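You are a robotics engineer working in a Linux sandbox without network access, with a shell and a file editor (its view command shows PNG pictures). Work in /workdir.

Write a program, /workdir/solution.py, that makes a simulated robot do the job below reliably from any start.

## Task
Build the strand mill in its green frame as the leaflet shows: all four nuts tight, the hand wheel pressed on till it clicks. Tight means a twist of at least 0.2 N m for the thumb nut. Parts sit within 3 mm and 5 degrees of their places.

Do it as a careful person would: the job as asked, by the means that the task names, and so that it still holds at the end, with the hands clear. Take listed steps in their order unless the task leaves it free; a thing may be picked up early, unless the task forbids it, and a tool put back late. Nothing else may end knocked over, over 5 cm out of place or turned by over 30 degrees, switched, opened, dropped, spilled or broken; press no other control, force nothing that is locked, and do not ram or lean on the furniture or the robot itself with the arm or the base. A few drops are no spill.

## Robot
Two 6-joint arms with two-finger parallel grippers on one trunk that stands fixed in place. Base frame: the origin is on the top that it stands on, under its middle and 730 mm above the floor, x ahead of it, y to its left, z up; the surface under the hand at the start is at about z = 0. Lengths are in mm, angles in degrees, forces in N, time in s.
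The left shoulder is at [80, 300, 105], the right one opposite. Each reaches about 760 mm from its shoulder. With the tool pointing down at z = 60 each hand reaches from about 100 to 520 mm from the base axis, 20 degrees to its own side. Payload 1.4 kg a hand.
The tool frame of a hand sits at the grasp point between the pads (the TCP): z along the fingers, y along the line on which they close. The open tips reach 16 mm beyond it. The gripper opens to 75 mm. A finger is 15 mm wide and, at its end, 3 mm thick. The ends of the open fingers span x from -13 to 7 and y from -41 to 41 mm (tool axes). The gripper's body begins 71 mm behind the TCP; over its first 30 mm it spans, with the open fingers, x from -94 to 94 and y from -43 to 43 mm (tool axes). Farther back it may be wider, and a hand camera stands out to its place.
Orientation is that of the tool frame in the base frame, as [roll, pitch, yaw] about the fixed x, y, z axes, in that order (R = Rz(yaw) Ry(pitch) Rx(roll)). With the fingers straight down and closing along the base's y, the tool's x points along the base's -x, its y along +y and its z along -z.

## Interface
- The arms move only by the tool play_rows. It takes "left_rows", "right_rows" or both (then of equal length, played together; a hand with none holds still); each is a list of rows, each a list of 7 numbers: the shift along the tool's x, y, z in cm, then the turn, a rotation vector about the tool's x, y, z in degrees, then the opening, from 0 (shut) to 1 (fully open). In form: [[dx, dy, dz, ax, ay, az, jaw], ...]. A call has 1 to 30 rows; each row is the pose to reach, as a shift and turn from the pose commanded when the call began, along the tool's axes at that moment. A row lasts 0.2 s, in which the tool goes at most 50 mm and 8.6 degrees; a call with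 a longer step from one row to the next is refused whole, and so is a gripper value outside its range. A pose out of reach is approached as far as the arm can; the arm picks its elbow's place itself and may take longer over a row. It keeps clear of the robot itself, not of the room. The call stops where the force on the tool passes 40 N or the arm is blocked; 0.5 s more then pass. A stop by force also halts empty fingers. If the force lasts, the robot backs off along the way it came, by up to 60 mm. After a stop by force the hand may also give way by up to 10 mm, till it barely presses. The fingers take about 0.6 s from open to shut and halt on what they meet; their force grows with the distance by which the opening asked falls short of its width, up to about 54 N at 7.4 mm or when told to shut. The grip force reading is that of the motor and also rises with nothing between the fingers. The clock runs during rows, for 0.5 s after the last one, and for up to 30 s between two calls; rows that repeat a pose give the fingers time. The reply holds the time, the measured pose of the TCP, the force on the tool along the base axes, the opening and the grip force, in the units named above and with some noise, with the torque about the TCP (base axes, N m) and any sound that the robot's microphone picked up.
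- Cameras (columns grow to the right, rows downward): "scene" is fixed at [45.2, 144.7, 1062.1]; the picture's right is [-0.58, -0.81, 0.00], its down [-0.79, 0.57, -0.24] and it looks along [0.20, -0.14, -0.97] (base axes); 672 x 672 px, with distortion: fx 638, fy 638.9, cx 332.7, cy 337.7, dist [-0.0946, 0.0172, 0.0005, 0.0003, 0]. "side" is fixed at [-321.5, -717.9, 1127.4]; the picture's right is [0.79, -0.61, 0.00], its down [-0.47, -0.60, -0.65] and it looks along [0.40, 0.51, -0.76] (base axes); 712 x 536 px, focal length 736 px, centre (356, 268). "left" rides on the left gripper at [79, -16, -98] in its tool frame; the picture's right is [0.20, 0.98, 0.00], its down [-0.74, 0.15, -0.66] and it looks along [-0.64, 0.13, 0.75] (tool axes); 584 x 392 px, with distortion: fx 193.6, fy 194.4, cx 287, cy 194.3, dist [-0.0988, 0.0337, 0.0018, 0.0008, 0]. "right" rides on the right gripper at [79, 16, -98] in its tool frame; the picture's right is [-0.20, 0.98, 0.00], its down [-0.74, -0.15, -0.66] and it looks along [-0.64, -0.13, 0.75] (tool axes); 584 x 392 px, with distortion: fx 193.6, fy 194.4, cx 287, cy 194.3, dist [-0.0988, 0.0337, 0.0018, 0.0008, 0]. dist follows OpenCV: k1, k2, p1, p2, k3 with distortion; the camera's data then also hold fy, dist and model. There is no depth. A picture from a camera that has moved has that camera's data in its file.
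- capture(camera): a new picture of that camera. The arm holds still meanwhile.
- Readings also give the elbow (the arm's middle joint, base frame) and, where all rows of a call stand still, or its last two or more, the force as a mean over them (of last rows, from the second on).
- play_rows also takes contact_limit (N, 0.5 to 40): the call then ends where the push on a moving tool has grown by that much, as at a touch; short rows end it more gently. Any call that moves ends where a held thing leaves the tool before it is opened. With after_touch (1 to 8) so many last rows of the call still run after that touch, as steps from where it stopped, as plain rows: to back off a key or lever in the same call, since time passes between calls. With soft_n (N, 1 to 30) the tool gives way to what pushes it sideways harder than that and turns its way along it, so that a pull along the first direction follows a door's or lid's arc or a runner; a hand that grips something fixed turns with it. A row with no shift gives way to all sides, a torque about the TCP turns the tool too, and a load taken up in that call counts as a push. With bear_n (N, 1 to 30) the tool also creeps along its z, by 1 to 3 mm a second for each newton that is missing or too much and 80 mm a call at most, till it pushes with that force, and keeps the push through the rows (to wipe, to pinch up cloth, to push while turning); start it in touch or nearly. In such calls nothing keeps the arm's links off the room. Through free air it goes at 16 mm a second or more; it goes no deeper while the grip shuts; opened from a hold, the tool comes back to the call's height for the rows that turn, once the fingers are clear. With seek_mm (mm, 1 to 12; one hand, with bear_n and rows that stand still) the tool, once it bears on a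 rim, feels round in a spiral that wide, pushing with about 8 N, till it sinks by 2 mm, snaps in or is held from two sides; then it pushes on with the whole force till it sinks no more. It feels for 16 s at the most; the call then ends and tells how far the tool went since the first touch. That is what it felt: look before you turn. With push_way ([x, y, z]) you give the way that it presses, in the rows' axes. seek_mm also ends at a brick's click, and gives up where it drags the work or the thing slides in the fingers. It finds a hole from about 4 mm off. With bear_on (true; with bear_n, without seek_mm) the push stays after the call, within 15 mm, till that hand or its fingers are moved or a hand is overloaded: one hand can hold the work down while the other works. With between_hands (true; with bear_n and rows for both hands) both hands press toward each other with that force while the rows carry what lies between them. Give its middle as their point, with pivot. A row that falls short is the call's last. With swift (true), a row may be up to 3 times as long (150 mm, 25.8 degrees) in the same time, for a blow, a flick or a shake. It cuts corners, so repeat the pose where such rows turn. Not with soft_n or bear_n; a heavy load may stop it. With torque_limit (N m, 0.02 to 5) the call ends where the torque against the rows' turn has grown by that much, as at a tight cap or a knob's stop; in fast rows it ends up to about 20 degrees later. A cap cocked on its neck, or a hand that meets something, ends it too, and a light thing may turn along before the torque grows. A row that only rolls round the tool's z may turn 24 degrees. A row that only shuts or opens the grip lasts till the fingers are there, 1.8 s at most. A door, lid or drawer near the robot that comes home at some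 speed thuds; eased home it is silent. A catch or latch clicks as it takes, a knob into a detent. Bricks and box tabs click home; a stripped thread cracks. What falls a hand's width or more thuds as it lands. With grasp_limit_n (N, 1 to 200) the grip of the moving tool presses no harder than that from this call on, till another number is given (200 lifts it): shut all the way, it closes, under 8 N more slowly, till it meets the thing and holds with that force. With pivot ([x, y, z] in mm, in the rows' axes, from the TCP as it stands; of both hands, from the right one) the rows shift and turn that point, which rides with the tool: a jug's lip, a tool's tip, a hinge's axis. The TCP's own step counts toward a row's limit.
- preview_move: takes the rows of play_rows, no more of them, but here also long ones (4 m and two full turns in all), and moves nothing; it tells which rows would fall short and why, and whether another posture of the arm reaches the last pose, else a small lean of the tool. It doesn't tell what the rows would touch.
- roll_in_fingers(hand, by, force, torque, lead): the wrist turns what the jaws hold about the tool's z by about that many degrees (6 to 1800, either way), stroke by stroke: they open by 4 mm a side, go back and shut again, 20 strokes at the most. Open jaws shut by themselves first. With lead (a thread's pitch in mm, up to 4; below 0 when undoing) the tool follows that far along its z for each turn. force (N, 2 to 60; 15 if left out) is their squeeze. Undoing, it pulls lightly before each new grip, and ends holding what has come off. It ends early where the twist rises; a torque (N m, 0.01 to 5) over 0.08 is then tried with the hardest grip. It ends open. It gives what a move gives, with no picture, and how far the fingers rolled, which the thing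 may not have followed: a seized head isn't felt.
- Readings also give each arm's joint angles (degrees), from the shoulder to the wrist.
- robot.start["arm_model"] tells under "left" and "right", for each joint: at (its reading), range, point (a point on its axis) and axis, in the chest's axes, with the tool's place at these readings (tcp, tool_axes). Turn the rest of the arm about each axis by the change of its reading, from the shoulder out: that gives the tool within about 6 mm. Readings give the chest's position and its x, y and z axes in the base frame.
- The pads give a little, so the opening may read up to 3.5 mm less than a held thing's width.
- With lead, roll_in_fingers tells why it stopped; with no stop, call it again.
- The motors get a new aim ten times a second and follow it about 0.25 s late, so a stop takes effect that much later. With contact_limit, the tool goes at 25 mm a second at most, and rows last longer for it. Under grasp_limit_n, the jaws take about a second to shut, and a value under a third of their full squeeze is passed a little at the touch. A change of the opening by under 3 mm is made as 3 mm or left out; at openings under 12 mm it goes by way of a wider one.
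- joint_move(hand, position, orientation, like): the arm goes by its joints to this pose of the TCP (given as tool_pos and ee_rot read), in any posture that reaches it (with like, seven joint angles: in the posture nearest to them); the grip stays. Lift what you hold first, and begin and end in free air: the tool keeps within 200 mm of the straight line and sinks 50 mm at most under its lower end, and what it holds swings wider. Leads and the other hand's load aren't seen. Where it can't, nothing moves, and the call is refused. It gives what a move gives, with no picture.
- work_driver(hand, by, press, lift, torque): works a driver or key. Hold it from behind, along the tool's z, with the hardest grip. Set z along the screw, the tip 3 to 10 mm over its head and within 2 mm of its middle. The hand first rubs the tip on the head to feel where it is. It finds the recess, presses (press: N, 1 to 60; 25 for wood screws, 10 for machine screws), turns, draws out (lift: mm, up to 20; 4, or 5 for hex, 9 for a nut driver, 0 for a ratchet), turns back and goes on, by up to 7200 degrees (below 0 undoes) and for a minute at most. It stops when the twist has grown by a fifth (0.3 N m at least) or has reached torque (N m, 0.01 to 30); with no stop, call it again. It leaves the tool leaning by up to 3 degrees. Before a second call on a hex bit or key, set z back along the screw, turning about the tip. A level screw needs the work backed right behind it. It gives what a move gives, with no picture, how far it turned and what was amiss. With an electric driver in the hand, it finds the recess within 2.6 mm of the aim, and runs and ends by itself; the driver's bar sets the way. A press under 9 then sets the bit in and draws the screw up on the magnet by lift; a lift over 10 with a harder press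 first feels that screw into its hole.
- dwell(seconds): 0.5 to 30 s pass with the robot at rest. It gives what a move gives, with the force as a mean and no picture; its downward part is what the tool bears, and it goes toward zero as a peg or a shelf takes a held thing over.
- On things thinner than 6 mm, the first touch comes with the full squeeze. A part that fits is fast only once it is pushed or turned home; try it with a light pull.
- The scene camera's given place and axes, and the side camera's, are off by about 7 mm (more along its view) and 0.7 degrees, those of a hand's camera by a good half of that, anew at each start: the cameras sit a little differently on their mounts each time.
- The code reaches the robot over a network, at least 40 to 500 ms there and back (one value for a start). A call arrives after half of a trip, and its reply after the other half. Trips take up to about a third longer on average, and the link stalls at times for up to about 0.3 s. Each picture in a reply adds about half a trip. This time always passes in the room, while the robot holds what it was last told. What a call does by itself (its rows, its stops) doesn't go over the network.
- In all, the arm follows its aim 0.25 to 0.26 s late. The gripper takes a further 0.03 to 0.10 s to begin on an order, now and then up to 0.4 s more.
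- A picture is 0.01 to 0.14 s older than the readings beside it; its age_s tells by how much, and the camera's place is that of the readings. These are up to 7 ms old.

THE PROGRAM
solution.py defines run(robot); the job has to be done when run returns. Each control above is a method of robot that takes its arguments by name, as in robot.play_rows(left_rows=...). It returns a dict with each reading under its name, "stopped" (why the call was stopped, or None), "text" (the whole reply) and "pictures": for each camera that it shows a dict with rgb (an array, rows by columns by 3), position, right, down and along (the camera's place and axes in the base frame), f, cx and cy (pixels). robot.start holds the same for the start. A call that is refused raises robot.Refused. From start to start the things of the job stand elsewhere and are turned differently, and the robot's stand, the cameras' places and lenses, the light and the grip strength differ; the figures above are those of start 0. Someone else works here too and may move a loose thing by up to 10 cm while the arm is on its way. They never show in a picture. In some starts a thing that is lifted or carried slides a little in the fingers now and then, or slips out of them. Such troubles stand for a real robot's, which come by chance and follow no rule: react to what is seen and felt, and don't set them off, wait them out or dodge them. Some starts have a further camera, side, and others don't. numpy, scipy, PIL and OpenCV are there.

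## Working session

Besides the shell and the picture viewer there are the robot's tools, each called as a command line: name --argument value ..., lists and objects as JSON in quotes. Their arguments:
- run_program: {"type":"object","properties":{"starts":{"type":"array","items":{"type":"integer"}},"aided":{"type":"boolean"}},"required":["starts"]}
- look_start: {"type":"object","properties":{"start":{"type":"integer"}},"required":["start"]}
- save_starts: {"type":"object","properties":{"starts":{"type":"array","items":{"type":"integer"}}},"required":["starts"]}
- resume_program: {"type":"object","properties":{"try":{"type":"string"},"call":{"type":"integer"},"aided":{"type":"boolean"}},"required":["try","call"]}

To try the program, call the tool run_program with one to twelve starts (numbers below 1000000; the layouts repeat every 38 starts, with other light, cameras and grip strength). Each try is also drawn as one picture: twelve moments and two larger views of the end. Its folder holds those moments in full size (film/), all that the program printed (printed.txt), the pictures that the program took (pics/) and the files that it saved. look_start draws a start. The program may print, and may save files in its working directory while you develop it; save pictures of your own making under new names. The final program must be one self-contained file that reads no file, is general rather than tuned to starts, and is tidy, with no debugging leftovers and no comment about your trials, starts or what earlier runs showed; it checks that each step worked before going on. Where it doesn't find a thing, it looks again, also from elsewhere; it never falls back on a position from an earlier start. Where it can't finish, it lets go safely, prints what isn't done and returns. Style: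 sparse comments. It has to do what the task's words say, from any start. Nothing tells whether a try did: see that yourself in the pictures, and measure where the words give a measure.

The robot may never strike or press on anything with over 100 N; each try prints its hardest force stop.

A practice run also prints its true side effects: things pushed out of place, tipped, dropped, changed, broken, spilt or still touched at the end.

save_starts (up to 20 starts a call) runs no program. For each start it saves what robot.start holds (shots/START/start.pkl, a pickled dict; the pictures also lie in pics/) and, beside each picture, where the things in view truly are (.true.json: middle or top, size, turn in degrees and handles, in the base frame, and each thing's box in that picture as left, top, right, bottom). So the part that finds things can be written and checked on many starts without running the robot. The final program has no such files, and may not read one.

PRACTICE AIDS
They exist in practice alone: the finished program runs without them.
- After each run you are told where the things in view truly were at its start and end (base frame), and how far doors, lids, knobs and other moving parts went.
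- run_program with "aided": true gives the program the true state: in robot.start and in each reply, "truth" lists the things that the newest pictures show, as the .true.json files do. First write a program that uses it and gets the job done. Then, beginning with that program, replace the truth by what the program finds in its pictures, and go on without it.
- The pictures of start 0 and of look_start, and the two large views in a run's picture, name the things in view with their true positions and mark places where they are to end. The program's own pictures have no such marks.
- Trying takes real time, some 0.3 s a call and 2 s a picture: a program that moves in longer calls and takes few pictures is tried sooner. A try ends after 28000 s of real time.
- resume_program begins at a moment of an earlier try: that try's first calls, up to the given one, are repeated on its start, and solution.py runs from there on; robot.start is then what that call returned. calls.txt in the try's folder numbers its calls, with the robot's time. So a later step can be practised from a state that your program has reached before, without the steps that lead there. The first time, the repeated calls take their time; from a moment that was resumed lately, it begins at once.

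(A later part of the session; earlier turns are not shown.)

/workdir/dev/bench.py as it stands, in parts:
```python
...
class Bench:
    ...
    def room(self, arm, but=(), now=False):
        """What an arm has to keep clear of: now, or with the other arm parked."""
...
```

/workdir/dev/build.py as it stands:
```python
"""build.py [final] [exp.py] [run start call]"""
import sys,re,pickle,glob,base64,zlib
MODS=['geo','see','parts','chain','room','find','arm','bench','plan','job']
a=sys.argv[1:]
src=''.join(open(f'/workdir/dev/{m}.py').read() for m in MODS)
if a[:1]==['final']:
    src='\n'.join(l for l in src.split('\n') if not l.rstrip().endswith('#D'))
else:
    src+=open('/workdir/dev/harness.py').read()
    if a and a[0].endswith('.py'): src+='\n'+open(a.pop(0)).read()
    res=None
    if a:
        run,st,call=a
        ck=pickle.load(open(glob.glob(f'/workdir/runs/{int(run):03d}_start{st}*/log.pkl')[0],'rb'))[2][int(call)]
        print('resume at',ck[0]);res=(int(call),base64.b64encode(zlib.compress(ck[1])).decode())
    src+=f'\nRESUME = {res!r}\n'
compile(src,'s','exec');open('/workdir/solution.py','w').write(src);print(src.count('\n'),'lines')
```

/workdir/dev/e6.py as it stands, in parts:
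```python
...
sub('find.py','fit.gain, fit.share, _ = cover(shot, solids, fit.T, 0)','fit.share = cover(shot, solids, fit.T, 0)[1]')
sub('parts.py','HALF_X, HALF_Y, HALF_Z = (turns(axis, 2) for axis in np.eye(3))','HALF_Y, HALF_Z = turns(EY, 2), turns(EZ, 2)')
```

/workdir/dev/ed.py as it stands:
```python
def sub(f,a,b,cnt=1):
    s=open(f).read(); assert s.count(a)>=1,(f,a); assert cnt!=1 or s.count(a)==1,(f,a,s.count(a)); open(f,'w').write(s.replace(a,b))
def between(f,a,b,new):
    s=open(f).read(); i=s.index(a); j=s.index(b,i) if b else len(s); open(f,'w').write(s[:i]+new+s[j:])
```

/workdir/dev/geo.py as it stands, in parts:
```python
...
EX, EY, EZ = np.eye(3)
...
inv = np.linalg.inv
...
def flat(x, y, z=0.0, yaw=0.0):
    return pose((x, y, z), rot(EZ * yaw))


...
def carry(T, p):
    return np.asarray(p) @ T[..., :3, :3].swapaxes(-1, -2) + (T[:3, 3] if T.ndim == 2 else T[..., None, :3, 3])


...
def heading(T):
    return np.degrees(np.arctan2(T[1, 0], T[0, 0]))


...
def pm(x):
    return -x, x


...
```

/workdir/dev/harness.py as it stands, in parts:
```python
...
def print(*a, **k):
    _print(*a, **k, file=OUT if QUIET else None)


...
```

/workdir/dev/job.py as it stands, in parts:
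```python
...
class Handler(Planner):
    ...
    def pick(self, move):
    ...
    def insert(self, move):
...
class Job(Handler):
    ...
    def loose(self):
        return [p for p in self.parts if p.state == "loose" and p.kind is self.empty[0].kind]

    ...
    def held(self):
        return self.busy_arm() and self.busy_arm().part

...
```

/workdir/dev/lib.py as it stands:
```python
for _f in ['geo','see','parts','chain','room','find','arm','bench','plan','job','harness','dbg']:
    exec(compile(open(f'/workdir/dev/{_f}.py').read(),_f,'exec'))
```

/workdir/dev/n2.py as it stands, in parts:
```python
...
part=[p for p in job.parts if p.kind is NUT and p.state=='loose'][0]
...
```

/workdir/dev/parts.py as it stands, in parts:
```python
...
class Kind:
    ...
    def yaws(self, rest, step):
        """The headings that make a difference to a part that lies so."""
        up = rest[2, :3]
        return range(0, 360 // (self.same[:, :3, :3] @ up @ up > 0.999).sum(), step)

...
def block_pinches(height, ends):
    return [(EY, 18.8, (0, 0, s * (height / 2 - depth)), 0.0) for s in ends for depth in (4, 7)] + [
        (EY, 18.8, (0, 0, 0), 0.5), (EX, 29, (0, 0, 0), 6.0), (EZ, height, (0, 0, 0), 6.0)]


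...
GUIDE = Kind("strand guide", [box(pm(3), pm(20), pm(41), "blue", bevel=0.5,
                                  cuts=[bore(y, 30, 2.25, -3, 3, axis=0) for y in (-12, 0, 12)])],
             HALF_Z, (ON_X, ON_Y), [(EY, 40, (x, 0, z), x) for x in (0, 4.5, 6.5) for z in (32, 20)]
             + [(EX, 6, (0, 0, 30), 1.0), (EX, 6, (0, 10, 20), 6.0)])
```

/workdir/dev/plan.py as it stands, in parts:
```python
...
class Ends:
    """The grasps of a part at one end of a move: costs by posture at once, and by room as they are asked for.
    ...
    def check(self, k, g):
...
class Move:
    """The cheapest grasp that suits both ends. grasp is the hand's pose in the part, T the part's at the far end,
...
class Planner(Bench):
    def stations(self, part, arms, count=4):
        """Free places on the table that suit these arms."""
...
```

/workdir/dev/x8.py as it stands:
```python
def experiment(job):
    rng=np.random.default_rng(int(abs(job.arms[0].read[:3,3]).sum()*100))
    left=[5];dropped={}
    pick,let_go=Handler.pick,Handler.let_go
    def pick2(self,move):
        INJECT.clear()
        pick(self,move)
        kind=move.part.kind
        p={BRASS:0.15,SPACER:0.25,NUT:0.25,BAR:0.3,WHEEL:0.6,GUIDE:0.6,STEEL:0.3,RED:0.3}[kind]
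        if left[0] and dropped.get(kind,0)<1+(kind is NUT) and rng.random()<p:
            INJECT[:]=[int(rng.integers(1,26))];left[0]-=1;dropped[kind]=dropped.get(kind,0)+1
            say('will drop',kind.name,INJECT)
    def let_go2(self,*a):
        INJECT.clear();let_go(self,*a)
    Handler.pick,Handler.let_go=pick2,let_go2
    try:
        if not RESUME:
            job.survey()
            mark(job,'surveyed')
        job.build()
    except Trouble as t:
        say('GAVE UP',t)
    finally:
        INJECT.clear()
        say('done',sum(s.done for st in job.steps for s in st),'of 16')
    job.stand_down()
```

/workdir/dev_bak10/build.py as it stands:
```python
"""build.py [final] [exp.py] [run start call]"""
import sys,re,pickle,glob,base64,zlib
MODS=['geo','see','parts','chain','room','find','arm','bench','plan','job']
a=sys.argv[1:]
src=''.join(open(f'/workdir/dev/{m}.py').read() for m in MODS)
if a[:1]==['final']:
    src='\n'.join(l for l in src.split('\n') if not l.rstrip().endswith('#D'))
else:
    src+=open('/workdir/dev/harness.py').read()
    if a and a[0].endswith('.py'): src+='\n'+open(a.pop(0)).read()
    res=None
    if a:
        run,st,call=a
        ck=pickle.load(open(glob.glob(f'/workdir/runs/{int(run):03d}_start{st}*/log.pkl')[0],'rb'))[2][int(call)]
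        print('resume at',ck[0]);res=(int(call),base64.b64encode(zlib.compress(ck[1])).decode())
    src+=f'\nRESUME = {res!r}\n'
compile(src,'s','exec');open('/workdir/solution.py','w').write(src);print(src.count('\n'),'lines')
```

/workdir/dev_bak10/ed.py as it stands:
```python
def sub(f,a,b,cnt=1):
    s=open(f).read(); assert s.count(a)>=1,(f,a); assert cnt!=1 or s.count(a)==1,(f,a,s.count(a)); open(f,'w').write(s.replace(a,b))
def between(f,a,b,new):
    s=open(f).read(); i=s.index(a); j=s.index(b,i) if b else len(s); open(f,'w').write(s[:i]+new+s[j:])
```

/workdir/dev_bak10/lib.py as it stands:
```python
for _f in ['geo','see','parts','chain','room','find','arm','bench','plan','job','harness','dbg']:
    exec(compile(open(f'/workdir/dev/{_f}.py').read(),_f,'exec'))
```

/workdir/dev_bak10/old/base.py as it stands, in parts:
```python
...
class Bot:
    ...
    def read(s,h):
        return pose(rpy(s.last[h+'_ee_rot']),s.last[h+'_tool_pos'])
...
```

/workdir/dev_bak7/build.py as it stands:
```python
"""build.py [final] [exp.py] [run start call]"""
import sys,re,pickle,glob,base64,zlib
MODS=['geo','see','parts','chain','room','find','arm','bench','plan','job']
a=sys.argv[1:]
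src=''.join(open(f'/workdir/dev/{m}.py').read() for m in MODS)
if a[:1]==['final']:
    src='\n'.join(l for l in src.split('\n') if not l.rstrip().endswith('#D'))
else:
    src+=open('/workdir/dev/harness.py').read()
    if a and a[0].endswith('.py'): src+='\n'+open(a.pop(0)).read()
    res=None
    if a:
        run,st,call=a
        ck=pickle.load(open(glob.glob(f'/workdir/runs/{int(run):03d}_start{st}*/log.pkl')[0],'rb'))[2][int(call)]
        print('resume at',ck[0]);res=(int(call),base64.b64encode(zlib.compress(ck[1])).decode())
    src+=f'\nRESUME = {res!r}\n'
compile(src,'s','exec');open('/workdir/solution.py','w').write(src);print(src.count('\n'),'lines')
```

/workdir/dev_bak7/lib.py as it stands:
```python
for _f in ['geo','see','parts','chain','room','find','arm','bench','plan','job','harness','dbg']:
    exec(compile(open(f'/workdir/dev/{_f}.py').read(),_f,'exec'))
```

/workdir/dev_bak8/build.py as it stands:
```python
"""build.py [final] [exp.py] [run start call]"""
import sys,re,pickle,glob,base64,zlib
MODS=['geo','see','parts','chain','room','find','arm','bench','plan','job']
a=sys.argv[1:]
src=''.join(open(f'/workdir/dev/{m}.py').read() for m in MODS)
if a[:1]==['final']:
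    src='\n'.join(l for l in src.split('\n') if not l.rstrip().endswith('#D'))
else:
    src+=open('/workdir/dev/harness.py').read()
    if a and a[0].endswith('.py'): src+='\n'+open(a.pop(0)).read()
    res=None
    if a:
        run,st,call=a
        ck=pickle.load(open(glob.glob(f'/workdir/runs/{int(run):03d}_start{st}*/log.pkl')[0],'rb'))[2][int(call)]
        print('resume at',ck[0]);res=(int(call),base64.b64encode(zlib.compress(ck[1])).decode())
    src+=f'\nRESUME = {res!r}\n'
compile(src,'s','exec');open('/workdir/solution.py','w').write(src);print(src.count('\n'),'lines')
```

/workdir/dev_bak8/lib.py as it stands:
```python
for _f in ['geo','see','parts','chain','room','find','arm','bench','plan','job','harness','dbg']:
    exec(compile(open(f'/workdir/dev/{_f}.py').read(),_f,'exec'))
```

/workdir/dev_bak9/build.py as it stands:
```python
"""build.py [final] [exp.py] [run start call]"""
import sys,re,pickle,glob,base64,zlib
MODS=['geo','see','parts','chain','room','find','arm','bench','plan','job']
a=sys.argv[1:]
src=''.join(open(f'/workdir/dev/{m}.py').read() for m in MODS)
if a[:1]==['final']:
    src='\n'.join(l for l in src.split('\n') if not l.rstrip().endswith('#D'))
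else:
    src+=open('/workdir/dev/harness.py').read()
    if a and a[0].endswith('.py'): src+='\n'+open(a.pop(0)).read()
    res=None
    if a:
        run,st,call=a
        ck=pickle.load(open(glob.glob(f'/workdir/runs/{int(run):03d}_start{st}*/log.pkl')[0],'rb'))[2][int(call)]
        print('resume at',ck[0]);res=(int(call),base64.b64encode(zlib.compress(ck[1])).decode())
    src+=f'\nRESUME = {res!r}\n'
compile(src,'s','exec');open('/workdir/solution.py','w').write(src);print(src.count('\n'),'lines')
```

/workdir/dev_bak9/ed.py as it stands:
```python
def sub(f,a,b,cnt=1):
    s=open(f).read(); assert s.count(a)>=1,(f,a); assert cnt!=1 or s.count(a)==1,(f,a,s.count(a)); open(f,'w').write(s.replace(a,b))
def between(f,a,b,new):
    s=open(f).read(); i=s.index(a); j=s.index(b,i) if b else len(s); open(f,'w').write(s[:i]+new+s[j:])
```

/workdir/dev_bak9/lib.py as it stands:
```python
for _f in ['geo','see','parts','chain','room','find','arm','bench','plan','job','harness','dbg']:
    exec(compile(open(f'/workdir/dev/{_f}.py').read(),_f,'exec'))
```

```bash
cd /workdir/dev; cat > u8.py <<'EOF'
exec(open('/workdir/dev/u4.py').read().split('run,st=')[0])
for run,st in [a.split('/') for a in sys.argv[1:]]:
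    R=Run(run,st);n=None
    for m in sorted(R.check):
        job=R.job(m)
        if all(s.done for s in job.steps[7]) and not job.steps[8][0].part and not job.held(): n=m
    if n is None: print(run,st,'none');continue
    job=R.job(n);job.empty=job.steps[8];part=job.loose()[0]
    for a in job.arms: a.q=a.parked.copy()
    print(run,st,'mill in base',(job.arms[0].base@inv(job.arms[0].origin))[:2,3],round(heading(inv(job.arms[0].origin))))
    for arm in job.arms:
        put=Ends(arm,job.room(arm,[part]),GUIDE,job.empty[0].T,job.empty[0])
        pre=put.costs.min(0).copy()
        for k,g in zip(*np.nonzero(np.isfinite(put.costs))): put.check(k,g)
        c=put.costs.min(0).reshape(-1,48);pre=pre.reshape(-1,48)
        ang=np.degrees(np.arccos(-GUIDE.grasps[:,2,2].clip(-1,1))).reshape(-1,48)
        for i in (0,1,6,7):
            f=lambda c:' '.join('%4.0f'%min(c[i][np.abs(ang[i]-a)<1]) for a in (0,15,22.5,30,37.5,45,52.5,60))
            print(' ',arm.name[0],i,f(pre),' | ',f(c))
EOF
python3 u8.py 51/307 47/178 47/179 48/220 46/163; cat room.py chain.py | head -180
```

```text
51 307 mill in base [385.35 121.6 ] -45
  l 0    0    0    1    1    2    3    4    5  |   inf  inf    7    3    2    3    4    5
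  l 1    0    0    1    1    2    3    4    5  |   inf  inf  inf    5    2    3    4    5
  l 6    0    0    1    1    2    3    4    5  |   inf    2    6  inf  inf  inf  inf  inf
  l 7    0    0    1    1    2    3    4    5  |   inf  inf  inf  inf  inf  inf  inf  inf
  r 0  inf  inf  inf  inf  inf  inf  inf  inf  |   inf  inf  inf  inf  inf  inf  inf  inf
  r 1  inf  inf  inf  inf  inf  inf  inf  inf  |   inf  inf  inf  inf  inf  inf  inf  inf
  r 6  inf  inf  inf  inf    2    3    4    5  |   inf  inf  inf  inf  inf  inf  inf  inf
  r 7  inf  inf  inf    2    2    3    4    5  |   inf  inf  inf  inf  inf  inf  inf  inf
47 178 mill in base [336.48  18.79] 1
  l 0  inf    0    1    1    2    3    4    5  |   inf    9    7    3    2    3    4    5
  l 1    4    0    1    1    2    3    4    5  |   inf    9    8    5    2    3    4    5
  l 6  inf    0    1    1    2    3    4    5  |   inf    2    6  inf  inf  inf  inf  inf
  l 7    4    0    1    1    2    3    4    5  |   inf  inf  inf  inf  inf  inf  inf  inf
  r 0  inf    0    1    1    2    3    4    5  |   inf  inf    7    3    2    3    4    5
  r 1    4    0    1    1    2    3    4    5  |   inf  inf    9    5    2    3    4    5
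  r 6  inf    0    1    1    2    3    4    5  |   inf    2    6  inf  inf  inf  inf  inf
  r 7    3    0    1    1    2    3    4    5  |   inf  inf  inf  inf  inf  inf  inf  inf
47 179 mill in base [399.48 112.07] -45
  l 0    1    0    1    1    2    3    4    5  |   inf  inf    7    3    2    3    4    5
  l 1    0    0    1    1    2    3    4    5  |   inf  inf  inf    5    2    3    4    5
  l 6    0    0    1    1    2    3    4    5  |   inf    2    6  inf  inf  inf  inf  inf
  l 7    0    0    1    1    2    3    4    5  |   inf  inf  inf  inf  inf  inf  inf  inf
  r 0  inf  inf  inf  inf  inf  inf  inf  inf  |   inf  inf  inf  inf  inf  inf  inf  inf
  r 1  inf  inf  inf  inf  inf  inf  inf  inf  |   inf  inf  inf  inf  inf  inf  inf  inf
  r 6  inf  inf  inf    7    2    3    4    5  |   inf  inf  inf  inf  inf  inf  inf  inf
  r 7  inf  inf  inf    1    2    3    4    5  |   inf  inf  inf  inf  inf  inf  inf  inf
48 220 mill in base [282.64  60.86] 0
  l 0    0    0    1    1    2    3    4    5  |     3    2    4    3    2    6    9  inf
  l 1    0    0    1    1    2    3    4    5  |     3    2    4    5    2    6   11  inf
  l 6    0    0    1    1    2    3    4    5  |   inf    2    6  inf  inf  inf  inf  inf
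  l 7    0    0    1    1    2    3    4    5  |   inf  inf  inf  inf  inf  inf  inf  inf
  r 0    4    2    1    1    2    3    4    5  |     4    2    4    3    2    6    9  inf
  r 1    2    1    1    1    2    3    4    5  |     2    2    4    5    2    6   11  inf
  r 6  inf    0    1    1    2    3    4    5  |   inf    2    6  inf  inf  inf  inf  inf
  r 7  inf    0    1    1    2    3    4    5  |   inf  inf  inf  inf  inf  inf  inf  inf
46 163 mill in base [340.52 -85.65] 0
  l 0  inf    3    2    1    2    3    4    5  |   inf    3    5    3    2    3    4    5
  l 1  inf    3    1    1    2    3    4    5  |   inf    3    5    5    2    3    4    5
  l 6  inf    1    1    1    2    3    4    5  |   inf    2    6  inf  inf  inf  inf  inf
  l 7  inf    0    1    1    2    3    4    5  |   inf  inf  inf  inf  inf  inf  inf  inf
  r 0    4    0    1    1    2    3    4    5  |   inf  inf    7    3    2    3    4    5
  r 1    2    0    1    1    2    3    4    5  |   inf  inf  inf    5    2    3    4    5
  r 6    3    0    1    1    2    3    4    5  |   inf    2    6  inf  inf  inf  inf  inf
  r 7    1    0    1    1    2    3    4    5  |   inf  inf  inf  inf  inf  inf  inf  inf

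# ---------------------------------------------------------------- keeping clear

class Hull:
    """Convex solids as planes, corners and points along their edges."""

    def __init__(self, solids, spacing=8):
        self.planes = [np.c_[s.normals, -s.offsets].astype(np.float32) for s in solids]
        self.corners = np.vstack([s.points for s in solids])
        self.lo, self.hi = self.corners.min(0), self.corners.max(0)
        self.wires = {fine: wire(solids, spacing * (1 if fine else 2.5)) for fine in (False, True)}

    def distance(self, points, horizon):
        """For each set of points, how near it comes."""
        flatted = points.reshape(-1, 3)
        near = np.flatnonzero(((flatted > self.lo - horizon) & (flatted < self.hi + horizon)).all(1))
        out = np.full(len(flatted), horizon, np.float32)
        if len(near):
            lifted = np.vstack([flatted[near].T, np.ones(len(near))]).astype(np.float32)
            out[near] = np.minimum(np.min([(planes @ lifted).max(0) for planes in self.planes], 0), horizon)
        return out.reshape(points.shape[:-1]).min(-1)


# The wall behind the table, the window sill, and the neighbouring tables' things.
BEYOND = [[box((385, 600), pm(900), (0, 900))], [box((320, 600), (500, 900), (0, 300))]] + [
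    [box(pm(600), (s * 740, s * 900), (0, 240))] for s in (-1, 1)]
HULLS = {}


def hull(solids):
    if id(solids) not in HULLS:
        HULLS[id(solids)] = solids, Hull(solids, 4 if solids in FINGERS.values() else 20 if solids in LIMBS else 8)
    return HULLS[id(solids)][1]


class Room:
    """The table and a list of (solids, pose, room to leave) as obstacles. Care, from 1 down, scales the room that the
    arm wants, and how much wider than a part the fingers open."""
    HORIZON = 24

    def __init__(self, items, floor=0.0, care=1.0):
        self.floor, self.care, self.play = floor, care, 3 + 13 * care
        self.items = [(hull(solids), inv(T), pad) for solids, T, pad in items]
        corners = [carry(T, hull(solids).corners) for solids, T, _ in items]
        self.corners = corners
        self.lo = np.array([c.min(0) - pad for c, (_, _, pad) in zip(corners, items)])
        self.hi = np.array([c.max(0) + pad for c, (_, _, pad) in zip(corners, items)])

    def distance(self, solids, poses, fine=True, want=0):
        """How much room, over what it wants, a body has in each pose."""
        body, horizon = hull(solids), self.HORIZON + want
        cloud = carry(poses, body.wires[fine])
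        out = np.minimum(cloud[..., 2].min(1) - self.floor, horizon)
        lo, hi = cloud.min(1)[:, None] - horizon, cloud.max(1)[:, None] + horizon
        near = ((self.lo < hi) & (self.hi > lo)).all(2)
        for k in np.flatnonzero(near.any(0)):
            (other, into, pad), rows = self.items[k], near[:, k]
            out[rows] = np.min([out[rows], other.distance(carry(into, cloud[rows]), horizon + pad) - pad,
                                body.distance(carry(inv(poses[rows]), self.corners[k]), horizon + pad) - pad], 0)
        return out - want

    def clearance(self, arm, tools, gap, held=None, fine=True, enough=-np.inf):
        """The room that the arm has at each tool pose; held is (solids, pose in the tool)."""
        tools = np.reshape(tools, (-1, 4, 4))
        links = arm.foot @ chain(joints(inv(arm.foot) @ tools))
        bodies = [(PALM, tools, 3), (WRIST, tools, 6)]
        bodies += [(FINGERS[side], tools @ pose(EY * side * gap / 2), 0) for side in (-1, 1)]
        bodies += [(LIMBS[k], links[:, k], 10) for k in (3, 2)] + ([(held[0], tools @ held[1], 0)] if held else [])
        room = np.full(len(tools), float(self.HORIZON))
        for solids, poses, want in bodies:
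            room = np.minimum(room, self.distance(solids, poses, fine, want * self.care))
            if np.any(room < enough):
                return room
        return np.minimum(room, arm.own_room(arm.solve(tools, rough=True), gap)[1])

# ---------------------------------------------------------------- the arm's geometry, from the foot of its first axis

LINKS = ((0, 0, 0), (20, 0, 105), (0, 0, 264), (245.05, 0, 59.9), (0, 0, -74), (0, 0, 0))
AXES = (2, 1, 1, 1, 0, 2)
FLANGE = pose((-44, 0, -166.3), DOWN)
LOWEST = np.array([-140, -55, -62, -178, -88, -118])
HIGHEST = np.array([140, 118, 85, -2, 88, 118])
STIFFNESS = np.array([2.5, 3.5, 3.5, 0.22, 0.165, 0.165])  # N m a degree
MASSES = ((1, (0, 0, 132), 1.4), (2, (122, 0, 30), 1.0), (3, (0, 0, -37), 0.45), (4, (0, 0, -20), 0.4),
          (5, (0, 0, -66), 0.7))


def chain(q):
    """Poses of the six links and the tool, for any array of joint angles."""
    q = np.radians(q)
    T, out = np.eye(4), []
    for j, (link, axis) in enumerate(zip(LINKS, AXES)):
        step = np.tile(pose(link), q.shape[:-1] + (1, 1))
        a, b = (axis + 1) % 3, (axis + 2) % 3
        step[..., a, a] = step[..., b, b] = np.cos(q[..., j])
        step[..., b, a] = np.sin(q[..., j])
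        step[..., a, b] = -step[..., b, a]
        T = T @ step
        out.append(T)
    return np.stack(out + [T @ FLANGE], -3)


def joints(T):
    """Joint angles for any array of tool poses; beyond reach the elbow's angle is out of its range."""
    wrist = T @ inv(FLANGE)
    x, y, z = (wrist[..., k, 3] for k in range(3))
    swing = np.arctan2(y, x)
    c, s = np.cos(swing)[..., None], np.sin(swing)[..., None]
    ahead, side = c * wrist[..., 0, :3] + s * wrist[..., 1, :3], c * wrist[..., 1, :3] - s * wrist[..., 0, :3]
    pitch = np.arctan2(ahead[..., 2], wrist[..., 2, 2])
    pitch = np.where(pitch > 2, pitch - 2 * np.pi, pitch)
    r = np.hypot(x, y) - LINKS[4][2] * np.sin(pitch) - LINKS[1][0]
    h = z - LINKS[4][2] * np.cos(pitch) - LINKS[1][2]
    upper, fore = LINKS[2][2], norm(LINKS[3])
    bend = np.arccos(np.clip((r * r + h * h - upper ** 2 - fore ** 2) / (2 * upper * fore), -1, 1))
    shoulder = np.arctan2(r, h) - np.arctan2(fore * np.sin(bend), upper + fore * np.cos(bend))
    elbow = bend - np.arctan2(LINKS[3][0], LINKS[3][2])
    tilt, roll = -np.arcsin(np.clip(side[..., 2], -1, 1)), np.arctan2(side[..., 0], side[..., 1])
    return np.degrees(np.stack([swing, shoulder, elbow, pitch - shoulder - elbow, tilt, roll], -1))


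def leeway(q):
    return np.minimum(q - LOWEST, HIGHEST - q).min(-1)


def levers(q, way):
    """Torque on each joint, in N m, for each newton that the hand pushes along a way (in the foot's axes)."""
    links = chain(q)
    axes = np.stack([links[..., j, :3, axis] for j, axis in enumerate(AXES)], -2)
    return np.cross(axes, links[..., 6:, :3, 3] - links[..., :6, :3, 3]) @ way / 1000


def gravity(q, load):
    """Torque of the arm's weight and its load on each joint, in N m."""
    links = chain(q)
    torque = np.zeros(np.shape(q))
    for link, at, mass in MASSES + ((6, (0, 0, 0), load),):
        centre = links[..., link, :3, :] @ (*at, 1)
        for j in range(min(link + 1, 6)):
            moment = np.cross(centre - links[..., j, :3, 3], -0.00981 * mass * EZ)
            torque[..., j] += (moment * links[..., j, :3, AXES[j]]).sum(-1)
    return torque


def finger_shape(side):
    levels = [[(6.3, 0, 16.6), (-6.4, 0, 16.6), (5.3, 3.4, 16.6), (-5.4, 3.4, 16.6)]]
    for z, front, back, ridge, thick in ((-3, 8.2, -27, 0.8, 9.5), (-25, 4.2, -46.5, 3.9, 15.7),
                                         (-52, 4.7, -75, 2.6, 28.4), (-66, 4.7, -90, 2.6, 32)):
        y = 0.063 * (15 - z)
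        levels.append([(front, y, z), (back, y, z), (ridge, thick, z), (back + 3, y + 3, z)])
    return [Solid(np.array(a + b) * (1, side, 1), "finger") for a, b in zip(levels, levels[1:])]


FINGERS = {side: finger_shape(side) for side in (-1, 1)}
PALM = [box((-94, 5), pm(45), (-101, -65), "finger")]
WRIST = [prism(ring(-44, 0, 31, 8), -135, -101, "finger"), box((-15, 80), pm(14), (-134, -114), "finger"),
         box((70, 100), pm(30), (-124, -88), "finger")]
SIGHT_LINE = [Solid([(x, y, z) for x, w, z in ((75, 16, -92), (20, 3, -10), (19, 3, -12)) for y in pm(w)], "finger")]
LIMBS = ([prism(ring(5, 0, 50, 8), 0, 140, "finger")],
         [box(pm(34), pm(42), (-30, 298), "finger")],
         [box((-35, 90), pm(45), (-35, 95), "finger"), box((90, 280), pm(36), (25, 95), "finger")],
         [box((-35, 92), pm(36), (-108, 0), "finger")],
         [box(pm(34), pm(34), (-40, 34), "finger")])
FOOT = [box(pm(38), pm(102), (0, 12), "finger"), box(pm(40), pm(42), (0, 70), "finger")]
MAST = [prism(ring(0, 0, 50, 12), 0, 65, "finger"), prism(ring(0, 0, 36, 8), 65, 120, "finger"),
        Solid([(x + dx, y, z) for x, y in ring(0, 0, 28, 8) for dx, z in ((5, 100), (-160, 560))], "finger")]


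def hand_scene(T, gap):
    return [(FINGERS[side], T @ pose(EY * side * gap / 2)) for side in (-1, 1)] + [(PALM, T)]
```

```bash
cd /workdir/dev; cat > u9.py <<'EOF'
exec(open('/workdir/dev/u4.py').read().split('run,st=')[0])
for run,st in [a.split('/') for a in sys.argv[1:]]:
    R=Run(run,st);n=None
    for m in sorted(R.check):
        job=R.job(m)
        if all(s.done for s in job.steps[7]) and not job.steps[8][0].part and not job.held(): n=m
    job=R.job(n);job.empty=job.steps[8];part=job.loose()[0];part.holder=None
    for a in job.arms: a.q=a.parked.copy()
    B=job.arms[0].base@inv(job.arms[0].origin)
    print('holders',[(h.paint,(B@T)[:2,3].round()) for h,T in job.holders.items()],'leaflet',(B@job.leaflet)[:2,3],heading(B@job.leaflet))
    arm=job.arms[0];room=job.room(arm,[part]);put=Ends(arm,room,GUIDE,job.empty[0].T,job.empty[0])
    for arms in ({arm},set(job.arms)):
      for spot in job.stations(part,arms,8):
        out=[]
        for yaw in range(0,360,30):
            T=flat(*spot[:2],0,yaw)@GUIDE.rests[0]
            out.append(Move(part,Ends(arm,room,GUIDE,T),put).cost)
        print(len(arms),carry(B,spot)[:2].round(),np.array(out).round())
    print(list(GUIDE.yaws(GUIDE.rests[0],30)))
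EOF
python3 u9.py 51/307
```

```text
holders [('red', array([585., 398.])), ('wood', array([276., -31.])), ('blue', array([ 160., -107.]))] leaflet [377.68  -2.91] -51.624114146844654
1 [355. 375.] [inf inf inf inf inf inf inf inf inf inf inf inf]
1 [155.  50.] [inf inf inf inf inf inf inf inf inf inf inf inf]
1 [305. 325.] [inf inf inf inf inf inf inf inf inf inf inf inf]
1 [280. 400.] [inf inf inf inf inf inf inf inf inf inf inf inf]
1 [430. 325.] [inf inf inf inf inf inf inf inf inf inf inf inf]
1 [255. 275.] [inf inf inf inf inf inf inf inf inf inf inf inf]
1 [205. 175.] [inf inf inf inf inf inf inf inf inf inf inf inf]
1 [205. 400.] [inf inf inf inf inf inf inf inf inf inf inf inf]
2 [130.  25.] [inf inf inf inf inf inf inf inf inf inf inf inf]
2 [180.  75.] [inf inf inf inf inf inf inf inf inf inf inf inf]
2 [130. 125.] [inf inf inf inf inf inf inf inf inf inf inf inf]
2 [205. 150.] [inf inf inf inf inf inf inf inf inf inf inf inf]
2 [ 180. -200.] [inf inf inf inf inf inf inf inf inf inf inf inf]
2 [230. 225.] [inf inf inf inf inf inf inf inf inf inf inf inf]
2 [ 205. -275.] [inf inf inf inf inf inf inf inf inf inf inf inf]
2 [280. 275.] [inf inf inf inf inf inf inf inf inf inf inf inf]
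[0, 30, 60, 90, 120, 150, 180, 210, 240, 270, 300, 330]
```

```bash
cd /workdir/dev; cat >> u9.py <<'EOF'
    spot=job.stations(part,{arm},8)[0]
    for k,g in zip(*np.nonzero(np.isfinite(put.costs))):
        if not put.checked[k,g]: put.check(k,g)
    print('put',[(g//48,g%48*7.5,round(put.costs[:,g].min())) for g in range(288) if np.isfinite(put.costs[:,g].min())])
    for yaw in range(0,360,60):
        T=flat(*spot[:2],0,yaw)@GUIDE.rests[0];pick=Ends(arm,room,GUIDE,T)
        for k,g in zip(*np.nonzero(np.isfinite(pick.costs))): pick.check(k,g)
        print(yaw,[(g//48,g%48*7.5,round(pick.costs[:,g].min())) for g in range(288) if np.isfinite(pick.costs[:,g].min()) and g//48%2==0])
EOF
sed -i 's/for spot in job.stations(part,arms,8):/for spot in []:/' u9.py; python3 u9.py 51/307 | sed 's/np.int64//g'
```

```text
holders [('red', array([585., 398.])), ('wood', array([276., -31.])), ('blue', array([ 160., -107.]))] leaflet [377.68  -2.91] -51.624114146844654
[0, 30, 60, 90, 120, 150, 180, 210, 240, 270, 300, 330]
put [(0, 105.0, 9), (0, 112.5, 6), (0, 120.0, 5), (0, 127.5, 4), (0, 135.0, 3), (0, 142.5, 2), (0, 150.0, 3), (0, 157.5, 7), (1, 105.0, 14), (1, 112.5, 6), (1, 120.0, 5), (1, 127.5, 4), (1, 135.0, 3), (1, 142.5, 2), (1, 150.0, 5), (2, 105.0, 9), (2, 112.5, 6), (2, 120.0, 5), (2, 127.5, 4), (2, 135.0, 3), (2, 142.5, 2), (2, 150.0, 4), (3, 105.0, 14), (3, 112.5, 6), (3, 120.0, 5), (3, 127.5, 4), (3, 135.0, 3), (3, 142.5, 2), (3, 150.0, 7), (4, 105.0, 9), (4, 112.5, 6), (4, 120.0, 5), (4, 127.5, 4), (4, 135.0, 3), (4, 142.5, 2), (4, 150.0, 5), (5, 105.0, 13), (5, 112.5, 6), (5, 120.0, 5), (5, 127.5, 4), (5, 135.0, 3), (5, 142.5, 3), (5, 150.0, 9)]
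0 [(2, 277.5, 10), (4, 277.5, 7), (4, 285.0, 7), (4, 292.5, 9), (4, 300.0, 11), (4, 307.5, 14)]
60 []
120 [(4, 285.0, 11), (4, 292.5, 11), (4, 300.0, 12), (4, 307.5, 14)]
180 [(2, 262.5, 6), (2, 270.0, 4), (2, 277.5, 6), (4, 225.0, 8), (4, 232.5, 7), (4, 240.0, 6), (4, 247.5, 5), (4, 255.0, 4), (4, 262.5, 3), (4, 270.0, 2), (4, 277.5, 3), (4, 285.0, 6), (4, 292.5, 9), (4, 300.0, 11), (4, 307.5, 14)]
240 [(2, 262.5, 6), (2, 270.0, 4), (2, 277.5, 6), (4, 225.0, 8), (4, 232.5, 7), (4, 240.0, 6), (4, 247.5, 5), (4, 255.0, 4), (4, 262.5, 3), (4, 270.0, 2), (4, 277.5, 3), (4, 285.0, 6), (4, 292.5, 10)]
300 [(2, 262.5, 6), (2, 270.0, 4), (2, 277.5, 6), (4, 232.5, 7), (4, 240.0, 6), (4, 247.5, 5), (4, 255.0, 4), (4, 262.5, 3), (4, 270.0, 2), (4, 277.5, 3), (4, 285.0, 6), (4, 292.5, 9), (4, 300.0, 11), (4, 307.5, 15)]
```

```bash
cd /workdir/dev; cat > /tmp/e.py <<'EOF'
import sys; sys.path.insert(0,'/workdir/dev')
from ed import *
sub('parts.py','''[(EY, 40, (x, 0, z), x) for x in (0, 4.5, 6.5) for z in (32, 20)]
             + [(EX, 6, (0, 0, 30), 1.0), (EX, 6, (0, 10, 20), 6.0)])''','''[(EY, 40, (x, 0, z), abs(x)) for x in (0, *pm(4.5), *pm(6.5)) for z in (32, 20)]
             + [(EX, 6, (0, 0, 30), 1.0)] + [(EX, 6, (0, y, 20), 6.0) for y in pm(10)])''')
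sub('parts.py','''(EX, 29, (0, 0, 0), 6.0), (EZ, height, (0, 0, 0), 6.0)]''','''(EX, 29, (0, 0, 0), 6.0)] + [(s * EZ, height, (0, 0, 0), 6.0) for s in ends]''')
EOF
python3 /tmp/e.py; (timeout 560 python3 u4.py 51 307 8 > /tmp/b.txt 2>&1 &); timeout 280 python3 u4.py 46 163 8; timeout 280 python3 u4.py 47 179 8; cat /tmp/b.txt
```

```text
8 strand guide 0 90 l22>seat (1s)
8 strand guide 1 90 l69>0~48 r20>seat (7s)
8 strand guide 0 90 l45>0~0 l21>seat (8s)
8 strand guide 1 90 l71>0~48 l21>seat (10s)
8 strand guide 0 90 r44>0~0 l21>seat (9s)
8 strand guide 1 90 l71>0~48 l21>seat (9s)
```

```bash
cd /workdir/dev; python3 build.py x8.py
```

```text
2615 lines
```

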